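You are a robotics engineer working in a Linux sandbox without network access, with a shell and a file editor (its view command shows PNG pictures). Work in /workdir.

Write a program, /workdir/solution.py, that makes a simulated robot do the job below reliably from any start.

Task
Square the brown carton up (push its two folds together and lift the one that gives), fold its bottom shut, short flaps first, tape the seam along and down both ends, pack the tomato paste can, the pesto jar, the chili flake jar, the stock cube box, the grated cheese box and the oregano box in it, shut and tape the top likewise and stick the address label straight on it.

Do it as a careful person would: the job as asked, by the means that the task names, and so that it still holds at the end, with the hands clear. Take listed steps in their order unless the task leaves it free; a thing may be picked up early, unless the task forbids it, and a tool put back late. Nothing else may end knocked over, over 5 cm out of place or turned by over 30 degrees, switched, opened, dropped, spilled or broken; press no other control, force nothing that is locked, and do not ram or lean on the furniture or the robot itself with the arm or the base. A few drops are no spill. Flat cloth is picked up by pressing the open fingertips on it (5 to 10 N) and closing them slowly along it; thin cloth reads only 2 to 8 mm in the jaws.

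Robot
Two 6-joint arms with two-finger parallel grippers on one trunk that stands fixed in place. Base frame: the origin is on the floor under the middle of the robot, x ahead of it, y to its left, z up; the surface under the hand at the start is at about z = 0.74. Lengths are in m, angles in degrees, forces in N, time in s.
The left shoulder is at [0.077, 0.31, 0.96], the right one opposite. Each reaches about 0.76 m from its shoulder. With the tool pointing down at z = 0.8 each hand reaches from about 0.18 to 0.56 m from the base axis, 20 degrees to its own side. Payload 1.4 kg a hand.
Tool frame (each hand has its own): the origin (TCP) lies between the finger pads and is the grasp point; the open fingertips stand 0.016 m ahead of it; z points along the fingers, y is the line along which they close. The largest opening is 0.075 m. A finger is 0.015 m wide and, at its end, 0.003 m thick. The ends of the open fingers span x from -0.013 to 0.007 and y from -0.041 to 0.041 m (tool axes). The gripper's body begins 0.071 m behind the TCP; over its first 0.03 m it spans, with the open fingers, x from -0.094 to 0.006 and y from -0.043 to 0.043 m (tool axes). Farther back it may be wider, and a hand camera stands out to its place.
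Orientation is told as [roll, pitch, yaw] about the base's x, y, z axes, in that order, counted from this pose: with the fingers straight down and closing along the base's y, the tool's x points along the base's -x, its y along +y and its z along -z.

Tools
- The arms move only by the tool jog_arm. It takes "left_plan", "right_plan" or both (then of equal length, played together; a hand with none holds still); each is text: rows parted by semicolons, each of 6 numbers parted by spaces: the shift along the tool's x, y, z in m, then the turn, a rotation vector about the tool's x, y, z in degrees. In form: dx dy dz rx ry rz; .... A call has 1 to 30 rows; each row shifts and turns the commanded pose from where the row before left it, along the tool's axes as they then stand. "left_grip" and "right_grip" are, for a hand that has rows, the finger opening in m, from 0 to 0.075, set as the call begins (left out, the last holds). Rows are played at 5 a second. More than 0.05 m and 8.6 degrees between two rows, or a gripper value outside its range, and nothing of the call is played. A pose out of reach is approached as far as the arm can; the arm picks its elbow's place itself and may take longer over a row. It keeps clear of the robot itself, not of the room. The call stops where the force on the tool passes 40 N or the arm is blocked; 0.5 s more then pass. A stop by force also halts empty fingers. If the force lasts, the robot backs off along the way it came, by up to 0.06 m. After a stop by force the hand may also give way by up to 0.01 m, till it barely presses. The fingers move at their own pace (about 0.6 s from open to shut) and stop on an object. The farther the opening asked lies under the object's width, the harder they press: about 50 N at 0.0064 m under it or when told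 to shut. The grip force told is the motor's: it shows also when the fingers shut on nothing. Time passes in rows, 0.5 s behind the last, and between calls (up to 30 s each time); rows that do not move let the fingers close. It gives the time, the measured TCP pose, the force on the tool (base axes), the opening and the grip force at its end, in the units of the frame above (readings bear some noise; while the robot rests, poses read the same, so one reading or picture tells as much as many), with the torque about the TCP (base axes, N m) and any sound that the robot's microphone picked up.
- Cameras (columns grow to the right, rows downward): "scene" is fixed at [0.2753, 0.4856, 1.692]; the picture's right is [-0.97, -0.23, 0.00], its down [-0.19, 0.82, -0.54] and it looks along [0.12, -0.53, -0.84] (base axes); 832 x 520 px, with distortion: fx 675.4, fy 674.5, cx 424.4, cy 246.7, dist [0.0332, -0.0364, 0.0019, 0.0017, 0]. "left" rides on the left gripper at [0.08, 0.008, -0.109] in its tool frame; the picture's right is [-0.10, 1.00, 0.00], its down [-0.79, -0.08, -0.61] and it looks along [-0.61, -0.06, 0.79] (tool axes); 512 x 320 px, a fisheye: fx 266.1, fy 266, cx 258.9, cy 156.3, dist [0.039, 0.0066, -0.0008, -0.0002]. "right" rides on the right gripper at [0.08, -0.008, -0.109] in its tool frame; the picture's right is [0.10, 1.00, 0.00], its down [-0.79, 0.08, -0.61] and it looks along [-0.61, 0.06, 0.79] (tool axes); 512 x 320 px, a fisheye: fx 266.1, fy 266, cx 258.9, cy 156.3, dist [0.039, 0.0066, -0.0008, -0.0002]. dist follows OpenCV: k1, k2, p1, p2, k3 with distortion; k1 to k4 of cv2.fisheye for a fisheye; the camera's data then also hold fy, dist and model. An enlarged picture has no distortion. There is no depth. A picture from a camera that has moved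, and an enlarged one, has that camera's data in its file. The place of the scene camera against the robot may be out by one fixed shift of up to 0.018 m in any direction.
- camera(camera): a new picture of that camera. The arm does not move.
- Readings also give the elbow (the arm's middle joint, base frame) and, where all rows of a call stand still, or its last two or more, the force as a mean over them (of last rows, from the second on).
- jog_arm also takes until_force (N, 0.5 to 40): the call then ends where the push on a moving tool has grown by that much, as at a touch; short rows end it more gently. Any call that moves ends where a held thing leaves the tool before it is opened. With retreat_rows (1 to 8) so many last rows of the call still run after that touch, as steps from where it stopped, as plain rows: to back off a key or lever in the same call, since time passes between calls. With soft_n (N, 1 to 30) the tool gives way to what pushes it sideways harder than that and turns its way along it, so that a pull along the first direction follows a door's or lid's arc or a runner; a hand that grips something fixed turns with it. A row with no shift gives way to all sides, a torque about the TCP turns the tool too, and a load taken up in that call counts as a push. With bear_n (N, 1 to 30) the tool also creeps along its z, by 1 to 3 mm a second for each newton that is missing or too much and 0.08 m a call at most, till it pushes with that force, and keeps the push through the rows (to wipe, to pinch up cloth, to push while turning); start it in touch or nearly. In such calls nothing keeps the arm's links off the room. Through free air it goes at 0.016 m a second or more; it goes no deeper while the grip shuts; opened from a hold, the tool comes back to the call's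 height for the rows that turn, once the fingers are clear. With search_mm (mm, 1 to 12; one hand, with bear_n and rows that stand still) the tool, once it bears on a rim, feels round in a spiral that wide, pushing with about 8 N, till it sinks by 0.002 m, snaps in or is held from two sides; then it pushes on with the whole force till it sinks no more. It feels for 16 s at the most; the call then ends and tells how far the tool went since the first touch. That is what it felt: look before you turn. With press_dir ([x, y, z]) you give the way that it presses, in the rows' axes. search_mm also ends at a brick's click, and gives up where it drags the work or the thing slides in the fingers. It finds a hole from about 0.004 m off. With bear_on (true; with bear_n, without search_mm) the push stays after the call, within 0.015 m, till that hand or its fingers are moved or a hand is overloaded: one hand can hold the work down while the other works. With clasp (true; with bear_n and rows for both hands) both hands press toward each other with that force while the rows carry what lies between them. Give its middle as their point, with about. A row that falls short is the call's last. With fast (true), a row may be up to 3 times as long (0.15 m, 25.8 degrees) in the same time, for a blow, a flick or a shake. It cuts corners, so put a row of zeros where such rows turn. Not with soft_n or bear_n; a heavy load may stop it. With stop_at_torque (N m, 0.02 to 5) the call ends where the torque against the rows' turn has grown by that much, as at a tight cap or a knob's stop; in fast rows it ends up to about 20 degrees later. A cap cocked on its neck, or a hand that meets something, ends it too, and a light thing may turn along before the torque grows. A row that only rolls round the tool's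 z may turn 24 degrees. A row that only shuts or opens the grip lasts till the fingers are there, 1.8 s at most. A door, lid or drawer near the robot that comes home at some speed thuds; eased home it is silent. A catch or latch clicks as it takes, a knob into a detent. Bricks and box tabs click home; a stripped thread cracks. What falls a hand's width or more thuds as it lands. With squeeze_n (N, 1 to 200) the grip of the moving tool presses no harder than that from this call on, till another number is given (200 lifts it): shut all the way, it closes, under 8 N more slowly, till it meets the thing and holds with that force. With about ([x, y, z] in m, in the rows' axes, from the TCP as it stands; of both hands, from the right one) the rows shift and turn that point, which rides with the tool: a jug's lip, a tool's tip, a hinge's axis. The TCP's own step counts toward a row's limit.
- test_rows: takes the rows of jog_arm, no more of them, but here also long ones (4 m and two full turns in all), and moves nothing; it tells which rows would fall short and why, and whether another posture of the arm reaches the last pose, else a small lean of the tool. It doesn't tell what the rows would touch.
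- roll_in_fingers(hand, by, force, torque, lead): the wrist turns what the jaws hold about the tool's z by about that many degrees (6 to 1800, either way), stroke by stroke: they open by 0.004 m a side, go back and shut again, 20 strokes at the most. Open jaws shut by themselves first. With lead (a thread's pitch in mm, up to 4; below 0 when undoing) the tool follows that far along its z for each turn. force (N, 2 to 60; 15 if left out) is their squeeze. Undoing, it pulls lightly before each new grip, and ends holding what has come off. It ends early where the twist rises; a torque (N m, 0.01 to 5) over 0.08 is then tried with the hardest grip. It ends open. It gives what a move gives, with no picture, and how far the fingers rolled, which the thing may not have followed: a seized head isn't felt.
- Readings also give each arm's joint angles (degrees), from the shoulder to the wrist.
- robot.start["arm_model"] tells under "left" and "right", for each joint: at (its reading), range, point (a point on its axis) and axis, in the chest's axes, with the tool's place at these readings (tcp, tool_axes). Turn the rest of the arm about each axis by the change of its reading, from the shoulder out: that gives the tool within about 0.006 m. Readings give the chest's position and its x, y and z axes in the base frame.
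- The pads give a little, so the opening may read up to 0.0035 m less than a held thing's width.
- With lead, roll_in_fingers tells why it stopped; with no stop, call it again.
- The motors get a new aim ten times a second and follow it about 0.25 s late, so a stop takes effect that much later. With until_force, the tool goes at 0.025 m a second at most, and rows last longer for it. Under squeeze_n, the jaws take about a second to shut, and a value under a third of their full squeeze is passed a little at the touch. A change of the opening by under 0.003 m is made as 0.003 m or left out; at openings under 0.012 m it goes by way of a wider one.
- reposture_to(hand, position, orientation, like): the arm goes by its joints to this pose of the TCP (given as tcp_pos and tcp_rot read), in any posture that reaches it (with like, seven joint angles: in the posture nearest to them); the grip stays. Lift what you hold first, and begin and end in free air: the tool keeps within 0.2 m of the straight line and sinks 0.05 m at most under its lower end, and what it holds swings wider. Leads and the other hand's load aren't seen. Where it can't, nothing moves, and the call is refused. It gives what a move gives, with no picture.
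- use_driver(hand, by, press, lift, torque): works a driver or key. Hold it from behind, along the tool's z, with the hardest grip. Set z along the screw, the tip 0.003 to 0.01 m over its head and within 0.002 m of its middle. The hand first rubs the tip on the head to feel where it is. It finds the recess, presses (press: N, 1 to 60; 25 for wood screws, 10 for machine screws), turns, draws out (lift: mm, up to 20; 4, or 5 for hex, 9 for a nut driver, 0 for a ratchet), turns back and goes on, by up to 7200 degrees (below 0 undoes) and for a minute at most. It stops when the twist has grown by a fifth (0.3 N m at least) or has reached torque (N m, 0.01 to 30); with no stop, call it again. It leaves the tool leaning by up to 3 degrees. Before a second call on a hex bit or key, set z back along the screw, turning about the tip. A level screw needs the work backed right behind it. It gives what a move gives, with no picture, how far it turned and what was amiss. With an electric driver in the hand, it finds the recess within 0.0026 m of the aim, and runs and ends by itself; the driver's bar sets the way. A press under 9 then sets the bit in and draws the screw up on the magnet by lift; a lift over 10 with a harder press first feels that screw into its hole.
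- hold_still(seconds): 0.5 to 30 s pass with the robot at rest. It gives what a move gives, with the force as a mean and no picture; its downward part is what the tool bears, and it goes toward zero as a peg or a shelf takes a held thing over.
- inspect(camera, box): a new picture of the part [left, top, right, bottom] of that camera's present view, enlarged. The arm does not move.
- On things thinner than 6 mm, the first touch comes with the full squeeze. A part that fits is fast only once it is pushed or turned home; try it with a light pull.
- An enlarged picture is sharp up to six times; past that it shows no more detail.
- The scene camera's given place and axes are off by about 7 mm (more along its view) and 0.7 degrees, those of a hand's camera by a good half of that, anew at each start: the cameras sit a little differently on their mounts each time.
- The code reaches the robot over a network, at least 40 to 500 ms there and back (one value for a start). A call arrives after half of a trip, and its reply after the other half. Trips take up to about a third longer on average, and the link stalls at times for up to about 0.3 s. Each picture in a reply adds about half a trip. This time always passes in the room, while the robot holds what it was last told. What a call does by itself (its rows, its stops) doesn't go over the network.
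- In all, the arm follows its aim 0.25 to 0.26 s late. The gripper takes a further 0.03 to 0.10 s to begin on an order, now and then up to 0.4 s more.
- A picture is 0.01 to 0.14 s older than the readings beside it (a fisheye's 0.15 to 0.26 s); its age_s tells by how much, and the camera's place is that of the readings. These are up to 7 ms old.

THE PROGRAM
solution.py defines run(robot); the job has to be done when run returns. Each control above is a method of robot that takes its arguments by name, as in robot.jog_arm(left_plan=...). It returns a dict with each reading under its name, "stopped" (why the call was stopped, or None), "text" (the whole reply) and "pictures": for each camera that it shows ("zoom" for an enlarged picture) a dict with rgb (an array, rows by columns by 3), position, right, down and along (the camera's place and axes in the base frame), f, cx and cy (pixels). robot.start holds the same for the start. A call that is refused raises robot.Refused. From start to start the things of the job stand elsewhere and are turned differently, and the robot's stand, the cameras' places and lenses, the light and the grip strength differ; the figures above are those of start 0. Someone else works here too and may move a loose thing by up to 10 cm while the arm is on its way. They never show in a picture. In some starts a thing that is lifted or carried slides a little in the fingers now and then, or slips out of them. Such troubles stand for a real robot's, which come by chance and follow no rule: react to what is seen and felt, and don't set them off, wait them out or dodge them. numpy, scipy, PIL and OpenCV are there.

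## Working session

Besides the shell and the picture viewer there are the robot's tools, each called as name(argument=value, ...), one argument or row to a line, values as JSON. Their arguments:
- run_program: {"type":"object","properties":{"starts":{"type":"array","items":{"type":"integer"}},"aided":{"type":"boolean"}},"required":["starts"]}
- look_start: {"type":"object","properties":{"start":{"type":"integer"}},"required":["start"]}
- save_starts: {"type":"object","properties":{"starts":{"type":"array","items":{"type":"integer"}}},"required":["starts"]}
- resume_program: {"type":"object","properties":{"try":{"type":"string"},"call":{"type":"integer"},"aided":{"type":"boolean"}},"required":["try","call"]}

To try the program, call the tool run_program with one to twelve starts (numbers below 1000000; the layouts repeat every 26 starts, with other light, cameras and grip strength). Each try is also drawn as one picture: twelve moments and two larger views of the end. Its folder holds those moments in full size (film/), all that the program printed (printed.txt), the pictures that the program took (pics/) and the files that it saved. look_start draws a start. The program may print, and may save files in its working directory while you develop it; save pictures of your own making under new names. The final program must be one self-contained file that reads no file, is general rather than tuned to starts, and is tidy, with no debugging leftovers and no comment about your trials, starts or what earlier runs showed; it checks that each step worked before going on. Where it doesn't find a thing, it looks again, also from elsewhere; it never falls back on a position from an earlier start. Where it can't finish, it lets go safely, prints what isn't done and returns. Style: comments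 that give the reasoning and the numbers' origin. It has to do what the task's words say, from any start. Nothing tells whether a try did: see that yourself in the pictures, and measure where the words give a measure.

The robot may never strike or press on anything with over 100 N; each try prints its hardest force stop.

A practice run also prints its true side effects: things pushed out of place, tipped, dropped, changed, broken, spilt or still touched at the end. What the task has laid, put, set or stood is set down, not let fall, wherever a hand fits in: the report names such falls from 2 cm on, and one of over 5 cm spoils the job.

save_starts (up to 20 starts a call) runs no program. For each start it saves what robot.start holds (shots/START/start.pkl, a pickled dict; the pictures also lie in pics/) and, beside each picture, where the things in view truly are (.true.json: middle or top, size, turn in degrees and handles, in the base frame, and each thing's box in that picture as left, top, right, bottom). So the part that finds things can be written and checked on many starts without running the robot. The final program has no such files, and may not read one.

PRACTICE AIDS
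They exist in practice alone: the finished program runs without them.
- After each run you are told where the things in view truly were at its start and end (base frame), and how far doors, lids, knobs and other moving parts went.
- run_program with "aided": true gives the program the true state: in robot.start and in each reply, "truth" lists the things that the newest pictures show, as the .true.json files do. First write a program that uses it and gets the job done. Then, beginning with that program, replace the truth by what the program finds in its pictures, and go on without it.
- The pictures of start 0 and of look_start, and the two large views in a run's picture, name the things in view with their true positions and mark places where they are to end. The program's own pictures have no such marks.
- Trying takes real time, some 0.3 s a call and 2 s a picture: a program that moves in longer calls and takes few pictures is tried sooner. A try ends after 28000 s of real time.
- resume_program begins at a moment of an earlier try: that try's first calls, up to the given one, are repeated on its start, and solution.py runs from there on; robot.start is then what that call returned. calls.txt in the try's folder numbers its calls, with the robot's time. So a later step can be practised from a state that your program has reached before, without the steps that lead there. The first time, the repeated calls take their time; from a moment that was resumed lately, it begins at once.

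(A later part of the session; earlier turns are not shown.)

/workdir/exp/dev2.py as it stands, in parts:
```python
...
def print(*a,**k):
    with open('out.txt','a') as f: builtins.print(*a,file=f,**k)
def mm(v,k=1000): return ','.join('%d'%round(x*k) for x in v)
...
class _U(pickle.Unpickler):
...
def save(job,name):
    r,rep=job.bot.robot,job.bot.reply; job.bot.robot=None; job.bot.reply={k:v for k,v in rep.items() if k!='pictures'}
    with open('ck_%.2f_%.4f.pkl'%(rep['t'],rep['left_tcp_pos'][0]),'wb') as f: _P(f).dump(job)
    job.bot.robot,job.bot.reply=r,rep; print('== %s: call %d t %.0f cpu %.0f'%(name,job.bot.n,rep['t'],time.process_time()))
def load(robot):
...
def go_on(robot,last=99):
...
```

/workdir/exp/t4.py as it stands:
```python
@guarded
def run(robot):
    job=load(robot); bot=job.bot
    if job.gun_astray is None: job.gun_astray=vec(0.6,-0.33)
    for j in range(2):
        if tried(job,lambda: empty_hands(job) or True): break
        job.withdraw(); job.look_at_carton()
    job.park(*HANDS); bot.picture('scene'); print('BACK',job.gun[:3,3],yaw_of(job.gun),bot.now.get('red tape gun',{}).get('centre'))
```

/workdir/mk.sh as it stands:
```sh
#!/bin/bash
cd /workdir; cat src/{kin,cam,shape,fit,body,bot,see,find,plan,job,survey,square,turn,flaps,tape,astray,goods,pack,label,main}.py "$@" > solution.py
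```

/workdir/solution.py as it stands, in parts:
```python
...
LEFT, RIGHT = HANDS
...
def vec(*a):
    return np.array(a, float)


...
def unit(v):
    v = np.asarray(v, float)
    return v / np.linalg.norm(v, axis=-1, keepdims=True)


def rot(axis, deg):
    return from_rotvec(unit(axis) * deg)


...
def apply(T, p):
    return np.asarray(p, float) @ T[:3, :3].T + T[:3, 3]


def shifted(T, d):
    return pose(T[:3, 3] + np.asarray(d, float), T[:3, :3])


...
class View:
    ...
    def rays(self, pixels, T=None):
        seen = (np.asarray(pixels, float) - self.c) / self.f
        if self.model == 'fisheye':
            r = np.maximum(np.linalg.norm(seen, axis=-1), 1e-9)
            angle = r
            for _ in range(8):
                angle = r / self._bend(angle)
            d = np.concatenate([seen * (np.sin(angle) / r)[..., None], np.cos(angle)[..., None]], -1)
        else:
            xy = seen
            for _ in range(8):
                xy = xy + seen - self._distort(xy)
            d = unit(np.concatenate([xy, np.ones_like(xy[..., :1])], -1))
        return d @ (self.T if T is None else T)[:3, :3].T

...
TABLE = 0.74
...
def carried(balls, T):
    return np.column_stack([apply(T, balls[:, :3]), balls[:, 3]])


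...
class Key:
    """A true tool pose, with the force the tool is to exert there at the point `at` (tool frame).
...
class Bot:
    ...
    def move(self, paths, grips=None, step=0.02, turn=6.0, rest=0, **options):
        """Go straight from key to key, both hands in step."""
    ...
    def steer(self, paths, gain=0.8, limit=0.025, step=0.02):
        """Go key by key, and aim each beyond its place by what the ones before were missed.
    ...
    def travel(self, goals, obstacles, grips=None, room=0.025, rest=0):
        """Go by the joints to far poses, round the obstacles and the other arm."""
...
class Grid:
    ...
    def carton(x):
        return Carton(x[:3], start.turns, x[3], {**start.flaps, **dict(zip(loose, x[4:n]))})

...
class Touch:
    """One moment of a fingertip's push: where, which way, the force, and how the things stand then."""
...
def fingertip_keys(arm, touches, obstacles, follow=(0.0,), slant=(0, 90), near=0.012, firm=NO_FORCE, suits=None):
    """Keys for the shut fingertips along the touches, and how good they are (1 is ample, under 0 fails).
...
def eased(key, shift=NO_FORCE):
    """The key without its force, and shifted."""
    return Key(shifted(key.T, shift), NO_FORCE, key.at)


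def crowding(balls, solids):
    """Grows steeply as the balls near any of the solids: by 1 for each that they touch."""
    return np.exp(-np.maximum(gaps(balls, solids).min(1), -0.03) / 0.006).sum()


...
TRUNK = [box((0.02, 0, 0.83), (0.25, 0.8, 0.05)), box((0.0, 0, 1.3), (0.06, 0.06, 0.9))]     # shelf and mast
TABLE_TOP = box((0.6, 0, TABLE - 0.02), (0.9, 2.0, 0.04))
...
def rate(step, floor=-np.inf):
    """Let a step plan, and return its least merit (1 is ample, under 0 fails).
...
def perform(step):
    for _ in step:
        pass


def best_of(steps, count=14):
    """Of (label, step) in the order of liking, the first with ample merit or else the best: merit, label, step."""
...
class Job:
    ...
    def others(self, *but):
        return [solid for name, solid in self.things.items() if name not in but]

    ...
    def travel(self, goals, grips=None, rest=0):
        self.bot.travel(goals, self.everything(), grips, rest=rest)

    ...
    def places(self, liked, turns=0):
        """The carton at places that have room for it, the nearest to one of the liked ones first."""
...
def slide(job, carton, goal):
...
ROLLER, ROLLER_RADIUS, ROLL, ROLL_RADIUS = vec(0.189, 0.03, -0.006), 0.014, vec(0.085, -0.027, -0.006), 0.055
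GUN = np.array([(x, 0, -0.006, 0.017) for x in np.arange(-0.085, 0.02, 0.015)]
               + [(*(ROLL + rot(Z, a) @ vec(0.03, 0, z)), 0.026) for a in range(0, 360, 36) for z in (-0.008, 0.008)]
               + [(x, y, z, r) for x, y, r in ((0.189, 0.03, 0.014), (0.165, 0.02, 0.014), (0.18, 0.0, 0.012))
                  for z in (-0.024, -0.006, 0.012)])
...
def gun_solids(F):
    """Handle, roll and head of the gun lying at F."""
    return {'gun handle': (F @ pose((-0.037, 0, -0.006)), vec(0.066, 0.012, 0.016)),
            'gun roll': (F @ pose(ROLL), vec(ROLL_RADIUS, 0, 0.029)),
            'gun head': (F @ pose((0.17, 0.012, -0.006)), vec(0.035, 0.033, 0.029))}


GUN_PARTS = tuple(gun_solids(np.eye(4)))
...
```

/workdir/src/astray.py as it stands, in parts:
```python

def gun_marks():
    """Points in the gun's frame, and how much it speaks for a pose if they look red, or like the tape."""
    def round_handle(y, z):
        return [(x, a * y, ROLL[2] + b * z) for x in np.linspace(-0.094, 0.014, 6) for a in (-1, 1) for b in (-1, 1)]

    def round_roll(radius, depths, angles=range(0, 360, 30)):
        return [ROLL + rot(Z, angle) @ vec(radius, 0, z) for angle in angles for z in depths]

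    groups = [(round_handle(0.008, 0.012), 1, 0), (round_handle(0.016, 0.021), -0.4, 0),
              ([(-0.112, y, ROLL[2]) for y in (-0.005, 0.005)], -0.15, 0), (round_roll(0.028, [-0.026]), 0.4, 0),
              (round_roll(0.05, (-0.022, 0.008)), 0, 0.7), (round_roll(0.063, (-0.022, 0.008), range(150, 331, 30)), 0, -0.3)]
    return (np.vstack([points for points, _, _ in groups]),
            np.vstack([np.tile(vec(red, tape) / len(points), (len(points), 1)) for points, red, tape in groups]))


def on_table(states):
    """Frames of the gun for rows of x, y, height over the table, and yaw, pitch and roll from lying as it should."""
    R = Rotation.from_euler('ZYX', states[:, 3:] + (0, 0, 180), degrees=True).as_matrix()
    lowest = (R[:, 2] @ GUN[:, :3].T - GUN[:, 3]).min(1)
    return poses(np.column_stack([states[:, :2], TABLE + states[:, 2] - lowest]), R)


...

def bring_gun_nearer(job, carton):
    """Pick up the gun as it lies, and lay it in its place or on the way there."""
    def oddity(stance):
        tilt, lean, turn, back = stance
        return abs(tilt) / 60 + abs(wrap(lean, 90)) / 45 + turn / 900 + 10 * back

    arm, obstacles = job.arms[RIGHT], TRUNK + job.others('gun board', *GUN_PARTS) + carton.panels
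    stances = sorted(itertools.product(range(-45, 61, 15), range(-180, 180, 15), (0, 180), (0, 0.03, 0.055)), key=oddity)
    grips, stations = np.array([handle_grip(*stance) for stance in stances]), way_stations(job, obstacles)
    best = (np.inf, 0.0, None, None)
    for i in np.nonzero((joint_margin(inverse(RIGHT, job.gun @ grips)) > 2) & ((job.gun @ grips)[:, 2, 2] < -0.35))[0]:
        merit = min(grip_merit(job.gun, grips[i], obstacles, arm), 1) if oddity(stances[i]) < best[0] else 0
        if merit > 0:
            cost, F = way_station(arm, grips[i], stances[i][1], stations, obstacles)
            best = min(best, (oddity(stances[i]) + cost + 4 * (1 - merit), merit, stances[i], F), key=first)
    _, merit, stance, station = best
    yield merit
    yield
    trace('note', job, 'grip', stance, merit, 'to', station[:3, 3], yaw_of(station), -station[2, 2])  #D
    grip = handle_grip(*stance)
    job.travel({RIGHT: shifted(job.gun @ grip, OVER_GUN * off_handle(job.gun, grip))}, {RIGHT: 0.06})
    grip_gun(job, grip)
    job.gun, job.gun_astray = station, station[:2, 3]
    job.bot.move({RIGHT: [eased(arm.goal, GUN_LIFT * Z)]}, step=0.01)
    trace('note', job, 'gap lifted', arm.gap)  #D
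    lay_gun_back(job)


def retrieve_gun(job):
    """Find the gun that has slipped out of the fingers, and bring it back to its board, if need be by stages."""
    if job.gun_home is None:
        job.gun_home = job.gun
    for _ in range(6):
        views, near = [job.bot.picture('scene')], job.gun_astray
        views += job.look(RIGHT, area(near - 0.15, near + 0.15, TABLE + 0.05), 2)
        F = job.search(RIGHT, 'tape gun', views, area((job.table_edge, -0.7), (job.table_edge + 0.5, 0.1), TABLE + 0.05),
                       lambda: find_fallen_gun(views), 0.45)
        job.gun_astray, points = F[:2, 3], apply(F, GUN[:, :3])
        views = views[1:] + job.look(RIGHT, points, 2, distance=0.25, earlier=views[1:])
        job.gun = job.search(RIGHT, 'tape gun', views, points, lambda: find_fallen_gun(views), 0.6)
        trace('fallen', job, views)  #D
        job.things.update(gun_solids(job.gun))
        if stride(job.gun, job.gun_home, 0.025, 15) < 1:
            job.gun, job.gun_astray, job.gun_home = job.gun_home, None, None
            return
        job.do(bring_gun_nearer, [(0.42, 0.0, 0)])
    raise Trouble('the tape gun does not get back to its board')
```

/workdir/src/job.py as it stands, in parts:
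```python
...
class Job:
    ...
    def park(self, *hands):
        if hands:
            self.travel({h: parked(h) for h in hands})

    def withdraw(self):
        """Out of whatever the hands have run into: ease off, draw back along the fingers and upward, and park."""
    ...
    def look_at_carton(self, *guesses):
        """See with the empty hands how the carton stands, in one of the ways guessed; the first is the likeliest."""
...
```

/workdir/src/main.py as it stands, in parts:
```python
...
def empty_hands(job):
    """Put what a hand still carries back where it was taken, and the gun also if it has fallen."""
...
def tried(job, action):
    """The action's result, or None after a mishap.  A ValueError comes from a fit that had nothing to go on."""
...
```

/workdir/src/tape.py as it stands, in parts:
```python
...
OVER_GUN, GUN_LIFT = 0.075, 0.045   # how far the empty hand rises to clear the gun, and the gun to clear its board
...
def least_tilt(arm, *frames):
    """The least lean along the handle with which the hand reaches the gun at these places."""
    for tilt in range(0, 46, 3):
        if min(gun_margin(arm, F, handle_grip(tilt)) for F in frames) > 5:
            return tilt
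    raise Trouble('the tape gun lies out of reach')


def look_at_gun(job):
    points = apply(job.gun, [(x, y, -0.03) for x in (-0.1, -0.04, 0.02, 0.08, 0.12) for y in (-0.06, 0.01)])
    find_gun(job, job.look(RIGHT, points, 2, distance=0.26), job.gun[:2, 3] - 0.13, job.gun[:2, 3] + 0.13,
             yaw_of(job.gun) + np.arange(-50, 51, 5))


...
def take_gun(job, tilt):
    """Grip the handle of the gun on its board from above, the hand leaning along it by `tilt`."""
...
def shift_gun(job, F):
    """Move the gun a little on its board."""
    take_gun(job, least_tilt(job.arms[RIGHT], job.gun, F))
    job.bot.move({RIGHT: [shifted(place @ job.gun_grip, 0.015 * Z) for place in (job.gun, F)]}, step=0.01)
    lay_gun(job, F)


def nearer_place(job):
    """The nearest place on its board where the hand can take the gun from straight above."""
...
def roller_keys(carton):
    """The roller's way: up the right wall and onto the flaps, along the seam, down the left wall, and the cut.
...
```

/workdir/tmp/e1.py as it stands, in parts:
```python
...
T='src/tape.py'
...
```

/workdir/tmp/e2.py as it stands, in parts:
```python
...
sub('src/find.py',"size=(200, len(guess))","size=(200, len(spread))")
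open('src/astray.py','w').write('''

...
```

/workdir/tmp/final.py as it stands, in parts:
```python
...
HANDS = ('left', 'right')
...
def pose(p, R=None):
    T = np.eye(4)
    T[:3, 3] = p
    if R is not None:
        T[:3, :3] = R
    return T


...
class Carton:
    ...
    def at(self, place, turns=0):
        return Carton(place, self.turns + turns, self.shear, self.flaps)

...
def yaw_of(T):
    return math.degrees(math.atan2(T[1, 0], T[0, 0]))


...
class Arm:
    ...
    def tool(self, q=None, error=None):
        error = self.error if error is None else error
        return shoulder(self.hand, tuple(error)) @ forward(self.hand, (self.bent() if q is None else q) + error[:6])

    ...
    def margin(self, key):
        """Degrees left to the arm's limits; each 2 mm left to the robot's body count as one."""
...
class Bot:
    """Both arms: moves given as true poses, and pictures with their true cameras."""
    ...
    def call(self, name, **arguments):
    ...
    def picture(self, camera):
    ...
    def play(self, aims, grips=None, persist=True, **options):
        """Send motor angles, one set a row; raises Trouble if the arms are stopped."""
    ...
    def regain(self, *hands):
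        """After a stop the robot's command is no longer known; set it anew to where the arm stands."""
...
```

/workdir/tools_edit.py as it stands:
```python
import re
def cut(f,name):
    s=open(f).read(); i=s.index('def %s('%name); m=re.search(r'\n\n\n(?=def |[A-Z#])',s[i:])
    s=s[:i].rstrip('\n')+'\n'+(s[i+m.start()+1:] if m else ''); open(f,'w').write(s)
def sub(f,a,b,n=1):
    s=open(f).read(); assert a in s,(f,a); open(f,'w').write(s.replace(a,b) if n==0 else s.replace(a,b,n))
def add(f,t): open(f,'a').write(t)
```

```bash
cd /workdir && python3 - <<'P'
from tools_edit import *
f='src/astray.py'
sub(f,'''def bring_gun_nearer(job, carton):
    """Pick up the gun as it lies, and lay it in its place or on the way there."""''','''def carry_gun(job, carton):
    """Pick up the gun as it lies, and lay it in its place or on the way there."""''')
sub(f,'''def retrieve_gun(job):''','''def drag_gun(job, carton):
    """Draw the gun into the open with a fingertip that presses on its roll, behind the hub."""
    arm, obstacles, middle = job.arms[RIGHT], job.others(*GUN_PARTS) + carton.panels, apply(job.gun, ROLL)
    flatness = abs(job.gun[2, 2])
    top = middle + Z / max(flatness / 0.027, math.sqrt(1.001 - flatness ** 2) / ROLL_RADIUS)

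    def cost(way):
        """Handle and head swing out of the way of what they meet, so they count for less than the roll does."""
        frames = [shifted(job.gun, share * way) for share in (0.4, 0.7, 1)]
        roll = np.array([(*apply(F, ROLL)[:2], TABLE + 0.03, ROLL_RADIUS) for F in frames])
        return (np.linalg.norm((middle + way)[:2] - HANDY) + 0.1 * crowding(roll, obstacles)
                + 0.01 * min(crowding(carried(GUN, frames[-1]), obstacles), 4))

    way = min((length * rot(Z, angle) @ X for length in (0.06, 0.11, 0.16) for angle in range(0, 360, 15)), key=cost)
    yield (np.linalg.norm(middle[:2] - HANDY) + 0.03 - cost(way)) / 0.07
    touches = [Touch(top - 0.022 * unit(way) + share * way, -Z, 4 * unit(way) - 8 * Z,
                     list(gun_solids(shifted(job.gun, share * way)).values())) for share in np.linspace(0, 1, 6)]
    keys, merit = fingertip_keys(arm, touches, obstacles + TRUNK + [TABLE_TOP], slant=(0, 40), firm=Z)
    yield merit
    yield
    trace('note', job, 'drag', way, -keys[0].T[2, 2])  #D
    job.travel({RIGHT: eased(keys[0], 0.04 * Z).T}, {RIGHT: 0.0})
    job.gun_astray = (middle + way)[:2]
    job.bot.move({RIGHT: [eased(keys[0], -0.003 * Z), Key(keys[0].T, -8 * Z, keys[0].at)]}, step=0.008)
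    job.bot.steer({RIGHT: keys[1:]}, 0.6, step=0.008)
    job.bot.move({RIGHT: [eased(keys[-1]), eased(keys[-1], 0.05 * Z)]})
    job.things.update(gun_solids(shifted(job.gun, way)))


def bring_gun_nearer(job, carton):
    merit, _, step = best_of((None, means(job, carton)) for means in (carry_gun, drag_gun))
    yield merit
    yield
    perform(step)


def retrieve_gun(job):''')
sub(f,'''

def gun_marks():''','''

HANDY = vec(0.42, -0.38)            # round this place of the table the right hand can turn the most ways


def gun_marks():''')
sub(f,'for _ in range(6):','for _ in range(8):')
P
./mk.sh exp/dev2.py exp/t4.py && cat > tmp/t6.py <<'P'
import time,glob
exec(open('/workdir/solution.py').read())
import builtins; print=builtins.print
trace=lambda *a:None
for r,st,z in (('146',(0.744,-0.39,0,101,0,-22),0.77),('145',(0.59,-0.086,0,-110,-6,9),None),('145',(0.67,-0.157,0,173,2,-5),None),('142',(0.765,-0.484,0,108,-16,-105),None)):
  f=sorted(glob.glob('/workdir/runs/%s*/ck_*'%r))[-1]
  job=_U(open(f,'rb')).load(); job.gun_home=job.gun_home if job.gun_home is not None else job.gun
  job.gun=on_table(np.array([st],float))[0]
  if z: job.gun[2,3]=z
  job.things.update(gun_solids(job.gun))
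  t=time.time(); g=drag_gun(job,job.carton); m=[next(g),next(g)]; L=g.gi_frame.f_locals
  print(r,m,L['middle'],L['top'],L['way'],L['keys'][0].T[:3,2],time.time()-t)
  if min(m)<0.5:
    for c in itertools.islice(job.places([(0.42,0,0)]),6): print('    ',c.place,rate(drag_gun(job,c)),rate(slide(job,job.carton,c)))
P
python3 tmp/t6.py 2>&1 | cut -c1-200
```

```text
146 [np.float64(2.1300045521660946), np.float64(-0.34710124777297935)] [ 0.701 -0.312  0.765] [ 0.701 -0.312  0.795] [-0.155 -0.041  0.   ] [ 0.705  0.591 -0.392] 0.27157068252563477
     [ 0.399 -0.042  0.   ] -0.26111976620667765 1.128308055368997
     [ 0.399 -0.042 -6.   ] -0.2600652439796169 1.1249659110378984
     [ 0.419 -0.06   0.   ] -0.271185770633776 1.5508764433942168
     [ 0.439 -0.06   0.   ] -0.2765881510203384 1.5750844386861416
     [ 0.399 -0.06   0.   ] -0.27178305180678125 1.5034015894724724
     [ 0.419 -0.072 12.   ] -0.2767410479557887 1.4990984371817433
145 [np.float64(1.2921527714871934), np.float64(1.2658178420794028)] [ 0.586 -0.173  0.779] [ 0.586 -0.173  0.807] [-0.078 -0.078  0.   ] [ 0.342  0.453 -0.824] 0.11381888389587402
145 [np.float64(1.2558555578792745), np.float64(1.1345574301344399)] [ 0.582 -0.174  0.777] [ 0.582 -0.174  0.804] [-0.078 -0.078  0.   ] [ 0.343  0.5   -0.795] 0.11181282997131348
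142 [np.float64(1.2290169876670292), np.float64(0.5256960552543072)] [ 0.739 -0.399  0.797] [ 0.739 -0.399  0.854] [-0.139  0.08   0.   ] [ 0.723 -0.079 -0.686] 0.09981536865234375
```

```bash
cd /workdir && cat > tmp/t7.py <<'P'
import time,glob
exec(open('/workdir/solution.py').read())
import builtins; print=builtins.print
trace=lambda *a:None
job=_U(open(sorted(glob.glob('/workdir/runs/146*/ck_*'))[-1],'rb')).load()
job.gun=on_table(np.array([(0.744,-0.39,0,101,0,-22)],float))[0]; job.gun[2,3]=0.77
job.things.update(gun_solids(job.gun))
g=drag_gun(job,job.carton); m=[next(g),next(g)]; L=g.gi_frame.f_locals; arm=job.arms[RIGHT]; T=L['touches']
print(job.things['card'][0])
for name,obs in (('all',L['obstacles']),('no card',job.others('card',*GUN_PARTS)+job.carton.panels),('none',[])):
  for sl in (40,60):
    for boxes in (0,1):
      TT=[Touch(t.point,t.push,t.force,t.boxes if boxes else [TABLE_TOP]) for t in T]
      k,m=fingertip_keys(arm,TT,obs+TRUNK+[TABLE_TOP],slant=(0,sl),firm=Z); print(name,sl,boxes,round(m,2),k[0].T[:3,2])
P
python3 tmp/t7.py 2>&1 | cut -c1-200
```

```text
[[ 0.901 -0.105  0.42   0.801]
 [ 0.095  0.995  0.044 -0.144]
 [-0.423  0.     0.906  0.867]
 [ 0.     0.     0.     1.   ]]
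all 40 0 0.78 [ 0.691  0.07  -0.72 ]
all 40 1 -0.33 [ 0.687  0.603 -0.405]
all 60 0 1.4 [ 0.784  0.091 -0.615]
all 60 1 -0.26 [ 0.873  0.355 -0.334]
no card 40 0 0.8 [ 0.684  0.125 -0.718]
no card 40 1 -0.37 [ 0.733  0.56  -0.386]
no card 60 0 1.38 [ 0.772  0.168 -0.612]
no card 60 1 -0.27 [ 0.898  0.286 -0.334]
none 40 0 1.11 [ 0.608 -0.014 -0.794]
none 40 1 -0.28 [ 0.492 -0.667 -0.56 ]
none 60 0 1.74 [ 0.7    0.039 -0.713]
none 60 1 -0.26 [ 0.624  0.665 -0.41 ]
```

```bash
cd /workdir && python3 - <<'P'
from tools_edit import *
f='src/astray.py'
sub(f,'''    touches = [Touch(top - 0.022 * unit(way) + share * way, -Z, 4 * unit(way) - 8 * Z,
                     list(gun_solids(shifted(job.gun, share * way)).values())) for share in np.linspace(0, 1, 6)]
''','''    touches = [Touch(top + shift - 0.022 * unit(way), -Z, 4 * unit(way) - 8 * Z,
                     [(pose(top + shift - 0.03 * Z), vec(ROLL_RADIUS, 0, 0.03))]) for shift in np.linspace(0, way, 6)]
''')
P
./mk.sh exp/dev2.py exp/t4.py && python3 tmp/t6.py 2>&1 | cut -c1-200; cat runs/146*/out.txt | grep fallen; ls runs/146*/ runs/145*/ | head -40
```

```text
146 [np.float64(2.1300045521660946), np.float64(0.7832061424754795)] [ 0.701 -0.312  0.765] [ 0.701 -0.312  0.795] [-0.155 -0.041  0.   ] [ 0.693  0.091 -0.715] 0.09110093116760254
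145 [np.float64(1.2921527714871934), np.float64(1.2448526474673471)] [ 0.586 -0.173  0.779] [ 0.586 -0.173  0.807] [-0.078 -0.078  0.   ] [ 0.317  0.479 -0.819] 0.11149358749389648
145 [np.float64(1.2558555578792745), np.float64(1.2671378873190542)] [ 0.582 -0.174  0.777] [ 0.582 -0.174  0.804] [-0.078 -0.078  0.   ] [ 0.333  0.454 -0.826] 0.09381985664367676
142 [np.float64(1.2290169876670292), np.float64(0.643531204231401)] [ 0.739 -0.399  0.797] [ 0.739 -0.399  0.854] [-0.139  0.08   0.   ] [ 0.731 -0.008 -0.682] 0.11998152732849121
== fallen: call 229 t 470 cpu 3
runs/145_start284/:
calls.txt
ck_451.80_0.3797.pkl
ck_574.20_0.4048.pkl
film
film.png
out.txt
pics
printed.txt
solution.py
views_0219_carton.pkl
views_0230_fallen.pkl
views_0255_fallen.pkl
views_0285_carton.pkl
views_0295_fallen.pkl
views_0306_carton.pkl
views_0315_fallen.pkl
views_0325_carton.pkl

runs/146_start319/:
calls.txt
ck_470.50_0.4257.pkl
film
film.png
out.txt
pics
printed.txt
solution.py
views_0228_carton.pkl
views_0239_fallen.pkl
views_0251_carton.pkl
views_0261_fallen.pkl
views_0272_carton.pkl
```

```bash
cd /workdir && grep -n " 470\.\| 469\.\| 471\." runs/146*/calls.txt; grep -n " 574\.\| 573\." runs/145*/calls.txt; head -3 runs/146*/calls.txt; grep "fallen" runs/14[23]*/out.txt; ls runs/142*/ | grep ck
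```

```text
226:226 470.5 s jog_arm
227:227 470.7 s camera
228:228 471.0 s camera
229:229 471.7 s camera
283:283 574.2 s jog_arm
284:284 574.4 s camera
285:285 574.6 s camera
1 0.9 s jog_arm
2 3.0 s jog_arm
3 3.2 s camera
runs/142_start319/out.txt:== fallen: call 230 t 476 cpu 4
ck_476.20_0.4258.pkl
```

resume_program(
  try="146_start319",
  call=229,
  aided=true,
)

```text
start 319: the program ran to its end; ended at 617 s after 73 calls; force stops 0; side effects: none; picture: runs/147_start319/film.png
truly, at the start (base frame, m): brown carton middle [0.451, -0.115, 0.742], turned -85.0 degrees; tomato paste can middle [0.545, 0.136, 0.78], turned 83.0 degrees; brown carton inside top [0.407, -0.119, 0.828], turned -85.0 degrees; pesto jar middle [0.447, 0.14, 0.782], turned 88.0 degrees; chili flake jar middle [0.349, 0.143, 0.784], turned 93.0 degrees; stock cube box middle [0.548, 0.236, 0.764], turned 87.0 degrees; grated cheese box middle [0.45, 0.24, 0.778], turned 92.0 degrees; oregano box middle [0.352, 0.243, 0.774], turned 86.0 degrees; address label middle [0.608, -0.493, 0.815], turned -89.0 degrees; brown carton front bottom flap middle [0.357, -0.123, 0.742], turned to 0.0 degrees (shut 90.0, open 0.0); brown carton left bottom flap middle [0.358, -0.088, 0.749], turned to 0.0 degrees (shut 90.0, open 0.0); brown carton back bottom flap middle [0.373, -0.293, 0.752], turned to 0.0 degrees (shut 90.0, open 0.0); brown carton left wall middle [0.448, -0.08, 0.749], turned to 2.0 degrees (shut 90.0, open 0.0); brown carton back wall middle [0.467, -0.284, 0.752], turned to 178.0 degrees (shut 90.0, open 0.0); brown carton left top flap middle [0.537, -0.072, 0.749], turned to 0.0 degrees (shut 90.0, open 0.0); brown carton front top flap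 middle [0.544, -0.106, 0.742], turned to 0.0 degrees (shut 90.0, open 0.0)
truly, at the end (base frame, m): brown carton middle [0.373, -0.146, 0.876], turned -58.0 degrees; tomato paste can middle [0.545, 0.136, 0.78], turned 83.0 degrees; brown carton inside top [0.447, -0.101, 0.921], turned -58.0 degrees; pesto jar middle [0.447, 0.14, 0.782], turned 88.0 degrees; chili flake jar middle [0.349, 0.143, 0.784], turned 93.0 degrees; stock cube box middle [0.548, 0.236, 0.764], turned 87.0 degrees; grated cheese box middle [0.45, 0.24, 0.778], turned 92.0 degrees; oregano box middle [0.352, 0.243, 0.774], turned 86.0 degrees; address label middle [0.608, -0.493, 0.815], turned -89.0 degrees; brown carton front bottom flap middle [0.402, -0.128, 0.953], turned to 52.9 degrees (shut 90.0, open 0.0); brown carton right bottom flap middle [0.491, -0.169, 0.924], turned to 88.7 degrees (shut 90.0, open 0.0); red tape gun middle [0.403, -0.633, 0.778], turned 90.0 degrees; brown carton right wall middle [0.513, -0.206, 0.876], turned to 88.3 degrees (shut 90.0, open 0.0); packing board middle [0.403, -0.628, 0.744], turned -90.0 degrees; brown carton front top flap middle [0.373, -0.146, 0.783], turned to -0.1 degrees (shut 90.0, open 0.0); brown carton right top flap middle [0.512, -0.206, 0.787], turned to 0.4 degrees (shut 90.0, open 0.0)
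truly, parts that move: brown carton front bottom flap turns from 90 (shut) to 0 (open) degrees: 0 at the start, 0 to 53.1 on the way, 52.9 at the end; brown carton left bottom flap turns from 90 (shut) to 0 (open) degrees: 0 at the start, 0 to 90.6 on the way, 90.4 at the end; brown carton back bottom flap turns from 90 (shut) to 0 (open) degrees: 0 at the start, 0 to 53.1 on the way, 52.8 at the end; brown carton left wall turns from 90 (shut) to 0 (open) degrees: 2 at the start, 2 to 88.3 on the way, 88.3 at the end; brown carton back wall turns from 90 (shut) to 0 (open) degrees: 178 at the start, 91.7 to 178 on the way, 91.7 at the end; brown carton left top flap turns from 90 (shut) to 0 (open) degrees: 0 at the start, 0 to 0 on the way, 0 at the end; brown carton front top flap turns from 90 (shut) to 0 (open) degrees: 0 at the start, -0.1 to 0 on the way, -0.1 at the end; brown carton right bottom flap turns from 90 (shut) to 0 (open) degrees: 88.8 at the start, 88.7 to 88.8 on the way, 88.7 at the end
```

```bash
cd /workdir && cat runs/147*/out.txt | cut -c1-260 | tail -50
```

```text
resume 146_start319/ck_470.50_0.4257.pkl 1.26
[tape 151][tape 150]238 GUN 743,-388,770 101,-1,-20
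238 bring_gun_nearer (0.465,-0.117,37) 0.801
238 drag (-0.155,-0.0414,0) 0.72
[tape 125][tape 151]256 GUN 650,-390,764 144,1,-5
256 bring_gun_nearer (0.465,-0.117,37) 1.79
256 drag (-0.16,1.96e-17,0) 0.913
[tape 124][tape 127]275 GUN 500,-373,770 154,1,-3
275 bring_gun_nearer (0.465,-0.117,37) 0.931
275 grip (15,0,0,0) 0.931 to (0.416,-0.68,0.772) 89.9 1
280 gun gap 0.0218
282 gap lifted 0.0218
[glance gun 1 d0,0][tape 150][tape 148]300 GUN 417,-684,777 90,2,-1
BACK [ 0.416 -0.68   0.772] 89.92135861465742 [0.403, -0.633, 0.778]
```

```bash
cd /workdir && grep -n " 476\.\| 477\." runs/142*/calls.txt; sed -n 283,288p runs/145*/calls.txt
```

```text
227:227 476.2 s jog_arm
228:228 476.5 s camera
229:229 476.8 s camera
230:230 477.5 s camera
231:231 477.9 s camera
283 574.2 s jog_arm
284 574.4 s camera
285 574.6 s camera
286 577.4 s camera
287 577.6 s camera
288 579.8 s jog_arm
```

resume_program(
  try="145_start284",
  call=286,
  aided=true,
)

```text
start 284: the program ran to its end; ended at 617 s after 25 calls; force stops 2, the hardest at 56 N; side effects: none; picture: runs/148_start284/film.png
truly, at the start (base frame, m): brown carton middle [0.39, 0.01, 0.742], turned -90.0 degrees; tomato paste can middle [0.317, 0.31, 0.78], turned -95.0 degrees; brown carton inside top [0.345, 0.01, 0.828], turned -90.0 degrees; pesto jar middle [0.415, 0.31, 0.782], turned -90.0 degrees; chili flake jar middle [0.513, 0.31, 0.784], turned -85.0 degrees; stock cube box middle [0.317, 0.21, 0.764], turned -91.0 degrees; grated cheese box middle [0.415, 0.21, 0.778], turned -86.0 degrees; oregano box middle [0.513, 0.21, 0.774], turned -92.0 degrees; address label middle [0.504, -0.395, 0.815], turned -90.0 degrees; brown carton back bottom flap middle [0.296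, -0.16, 0.752], turned to 0.0 degrees (shut 90.0, open 0.0); goods board middle [0.415, 0.26, 0.744], turned -90.0 degrees; brown carton front bottom flap middle [0.296, 0.01, 0.742], turned to 0.0 degrees (shut 90.0, open 0.0); brown carton left bottom flap middle [0.3, 0.045, 0.749], turned to 0.0 degrees (shut 90.0, open 0.0); brown carton back wall middle [0.39, -0.16, 0.752], turned to 178.0 degrees (shut 90.0, open 0.0); brown carton left wall middle [0.39, 0.045, 0.749], turned to 2.0 degrees (shut 90.0, open 0.0); brown carton left top flap middle [0.48, 0.045, 0.749], turned to 0.0 degrees (shut 90.0, open 0.0)
truly, at the end (base frame, m): brown carton middle [0.374, -0.172, 0.876], turned -56.0 degrees; tomato paste can middle [0.317, 0.31, 0.78], turned -95.0 degrees; brown carton inside top [0.446, -0.124, 0.921], turned -56.0 degrees; pesto jar middle [0.415, 0.31, 0.782], turned -90.0 degrees; chili flake jar middle [0.513, 0.31, 0.784], turned -85.0 degrees; stock cube box middle [0.317, 0.21, 0.764], turned -91.0 degrees; grated cheese box middle [0.415, 0.21, 0.778], turned -86.0 degrees; oregano box middle [0.513, 0.21, 0.774], turned -92.0 degrees; address label middle [0.504, -0.395, 0.815], turned -90.0 degrees; brown carton front bottom flap middle [0.403, -0.153, 0.953], turned to 53.1 degrees (shut 90.0, open 0.0); brown carton right bottom flap middle [0.488, -0.188, 0.924], turned to 89.1 degrees (shut 90.0, open 0.0); brown carton back bottom flap middle [0.488, -0.092, 0.953], turned to 53.1 degrees (shut 90.0, open 0.0); brown carton left bottom flap middle [0.403, -0.056, 0.924], turned to 88.6 degrees (shut 90.0, open 0.0); brown carton right wall middle [0.513, -0.224, 0.876], turned to 91.3 degrees (shut 90.0, open 0.0); brown carton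 front top flap middle [0.374, -0.172, 0.783], turned to 0.0 degrees (shut 90.0, open 0.0); brown carton left wall middle [0.378, -0.021, 0.876], turned to 91.3 degrees (shut 90.0, open 0.0)
truly, parts that move: brown carton back bottom flap turns from 90 (shut) to 0 (open) degrees: 0 at the start, 0 to 53.1 on the way, 53.1 at the end; brown carton front bottom flap turns from 90 (shut) to 0 (open) degrees: 0 at the start, 0 to 53.1 on the way, 53.1 at the end; brown carton left bottom flap turns from 90 (shut) to 0 (open) degrees: 0 at the start, 0 to 88.6 on the way, 88.6 at the end; brown carton back wall turns from 90 (shut) to 0 (open) degrees: 178 at the start, 88.7 to 178 on the way, 88.7 at the end; brown carton left wall turns from 90 (shut) to 0 (open) degrees: 2 at the start, 2 to 91.3 on the way, 91.3 at the end; brown carton left top flap turns from 90 (shut) to 0 (open) degrees: 0 at the start, 0 to 0 on the way, 0 at the end; brown carton right bottom flap turns from 90 (shut) to 0 (open) degrees: 89.1 at the start, 89.1 to 89.1 on the way, 89.1 at the end; brown carton right wall turns from 90 (shut) to 0 (open) degrees: 91.3 at the start, 91.3 to 91.3 on the way, 91.3 at the end
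```

```bash
cd /workdir && cat runs/148*/out.txt | cut -c1-260 | tail -50
```

```text
resume 145_start284/ck_574.20_0.4048.pkl 5.46
[tape 75]   ! 292 right hand out of reach, approached as far as the arm can row 5 (row 5: joint 6 at its end (1 is at the shoulder); short by 0.011 m and 6.0 degrees)
Backing off: right hand out of reach, approached as far as the arm can
305 LOOK60 2,2 k1 456,-123,34 sh88 40,78,88,79/-1,7,0,2 | TRUE k1 445,-122,34 sh91 53,89,53,89/0,7,0,2 t0
308 LOOK44 -56,-56 k1 460,-120,34 sh86 39,74,65,79/-8,6,-3,2 | TRUE k1 445,-122,34 sh91 53,89,53,89/0,6,-3,2 t0
311 LOOK45 -41,-41 k1 454,-118,33 sh90 50,87,54,87/-2,9,-3,2 | TRUE k1 445,-122,34 sh91 53,89,53,89/0,9,-3,2 t0
FAILED Trouble('the carton does not stand in any way that was foreseen') look_at_carton:1602 < run:3551 < run:3490
```

```bash
cd /workdir && sed -n 266,312p runs/148*/calls.txt | tr '\n' ';'; cat runs/148*/printed.txt | head; export PYTHONPATH=$PYTHONPATH:/workdir; ls runs/148*/pics | tr '\n' ' '
```

```text
266 539.3 s jog_arm;267 540.3 s jog_arm;268 542.6 s jog_arm;269 542.8 s camera;270 544.6 s jog_arm;271 547.2 s jog_arm;272 548.7 s jog_arm;273 550.0 s jog_arm;274 551.4 s jog_arm;275 553.1 s jog_arm;276 554.9 s jog_arm;277 557.4 s jog_arm;278 558.6 s jog_arm;279 560.1 s jog_arm;280 561.9 s jog_arm;281 563.8 s jog_arm;282 564.9 s jog_arm;283 568.6 s jog_arm;284 568.7 s camera;285 568.9 s camera;286 571.8 s camera;287 572.0 s camera;288 574.4 s jog_arm;289 574.5 s camera;290 575.9 s jog_arm;291 576.0 s camera;292 579.4 s jog_arm;293 580.3 s reposture_to;294 581.6 s jog_arm;295 583.0 s jog_arm;296 584.7 s jog_arm;297 586.5 s jog_arm;298 587.8 s jog_arm;299 589.2 s jog_arm;300 590.9 s jog_arm;301 592.7 s jog_arm;302 597.2 s jog_arm;303 601.5 s jog_arm;304 601.7 s camera;305 601.9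 s camera;306 606.9 s jog_arm;307 607.0 s camera;308 607.3 s camera;309 616.4 s jog_arm;310 616.5 s camera;311 616.7 s camera;332_scene.json 332_scene.png 333_scene.json 333_scene.png 335_right.json 335_right.png 337_right.json 337_right.png 350_left.json 350_left.png 351_right.json 351_right.png 354_left.json 354_left.png 355_right.json 355_right.png 357_left.json 357_left.png 358_right.json 358_right.png 
```

```bash
cd /workdir && cat > exp/t3.py <<'P'
@guarded
def run(robot):
    global print
    real=print; print=lambda *a,**k:None
    job=go_on(robot,5); print=real; bot=job.bot; right=job.arms[RIGHT]
    if job.stage<6: print('NOT READY'); return
    rng=np.random.default_rng(int(time.time()*1000)%100000)
    for k in range(4):
        look_at_gun(job)
        if least_tilt(right,job.gun): job.gun_home=job.gun if job.gun_home is None else job.gun_home; shift_gun(job,nearer_place(job)); look_at_gun(job)
        job.park(*HANDS); take_gun(job,0)
        bot.move({RIGHT:[shifted(job.gun,GUN_LIFT*Z)]},step=0.01)
        T=next(T for T in (roller_keys(job.carton.at(job.carton.place*(1,1,s)))[0][0].T for s in (1,.7,.4,0)) if right.margin(T)>2)
        share=rng.uniform(0.15,0.95); play=Bot.play
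        def p(self,aims,grips=None,**o):
            Bot.play=play; q=aims[RIGHT]; i=max(1,int(len(q)*share))
            play(self,{RIGHT:q[:i]}); print('DROP',round(share,2),mm(right.tool()[:3,3])); play(self,{RIGHT:q[i:]},{RIGHT:0.03})
        Bot.play=p
        try: job.travel({RIGHT:T})
        except Trouble as t: print(t)
        Bot.play=play
        job.withdraw(); job.look_at_carton(); bot.picture('scene'); save(job,'fallen'); job.setbacks=[]
        for j in range(3):
            if tried(job,lambda: empty_hands(job) or True): break
            job.withdraw(); job.look_at_carton(); job.setbacks.append(job.carton.place)
        else: print('LOST'); return
        job.park(*HANDS); bot.picture('scene'); print('BACK',job.gun[:3,3],round(yaw_of(job.gun)),bot.now.get('red tape gun',{}).get('centre'))
P
cat > exp/t4.py <<'P'
@guarded
def run(robot):
    job=load(robot); bot=job.bot
    bot.call('hold_still',seconds=0.5); bot.regain(*HANDS); job.look_at_carton()
    if job.gun_astray is None: job.gun_astray=vec(0.6,-0.33)
    for j in range(2):
        if tried(job,lambda: empty_hands(job) or True): break
        job.withdraw(); job.look_at_carton()
    job.park(*HANDS); bot.picture('scene'); print('BACK',job.gun[:3,3],yaw_of(job.gun),bot.now.get('red tape gun',{}).get('centre'))
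P
./mk.sh exp/dev2.py exp/t3.py
```

```text
(no output)
```

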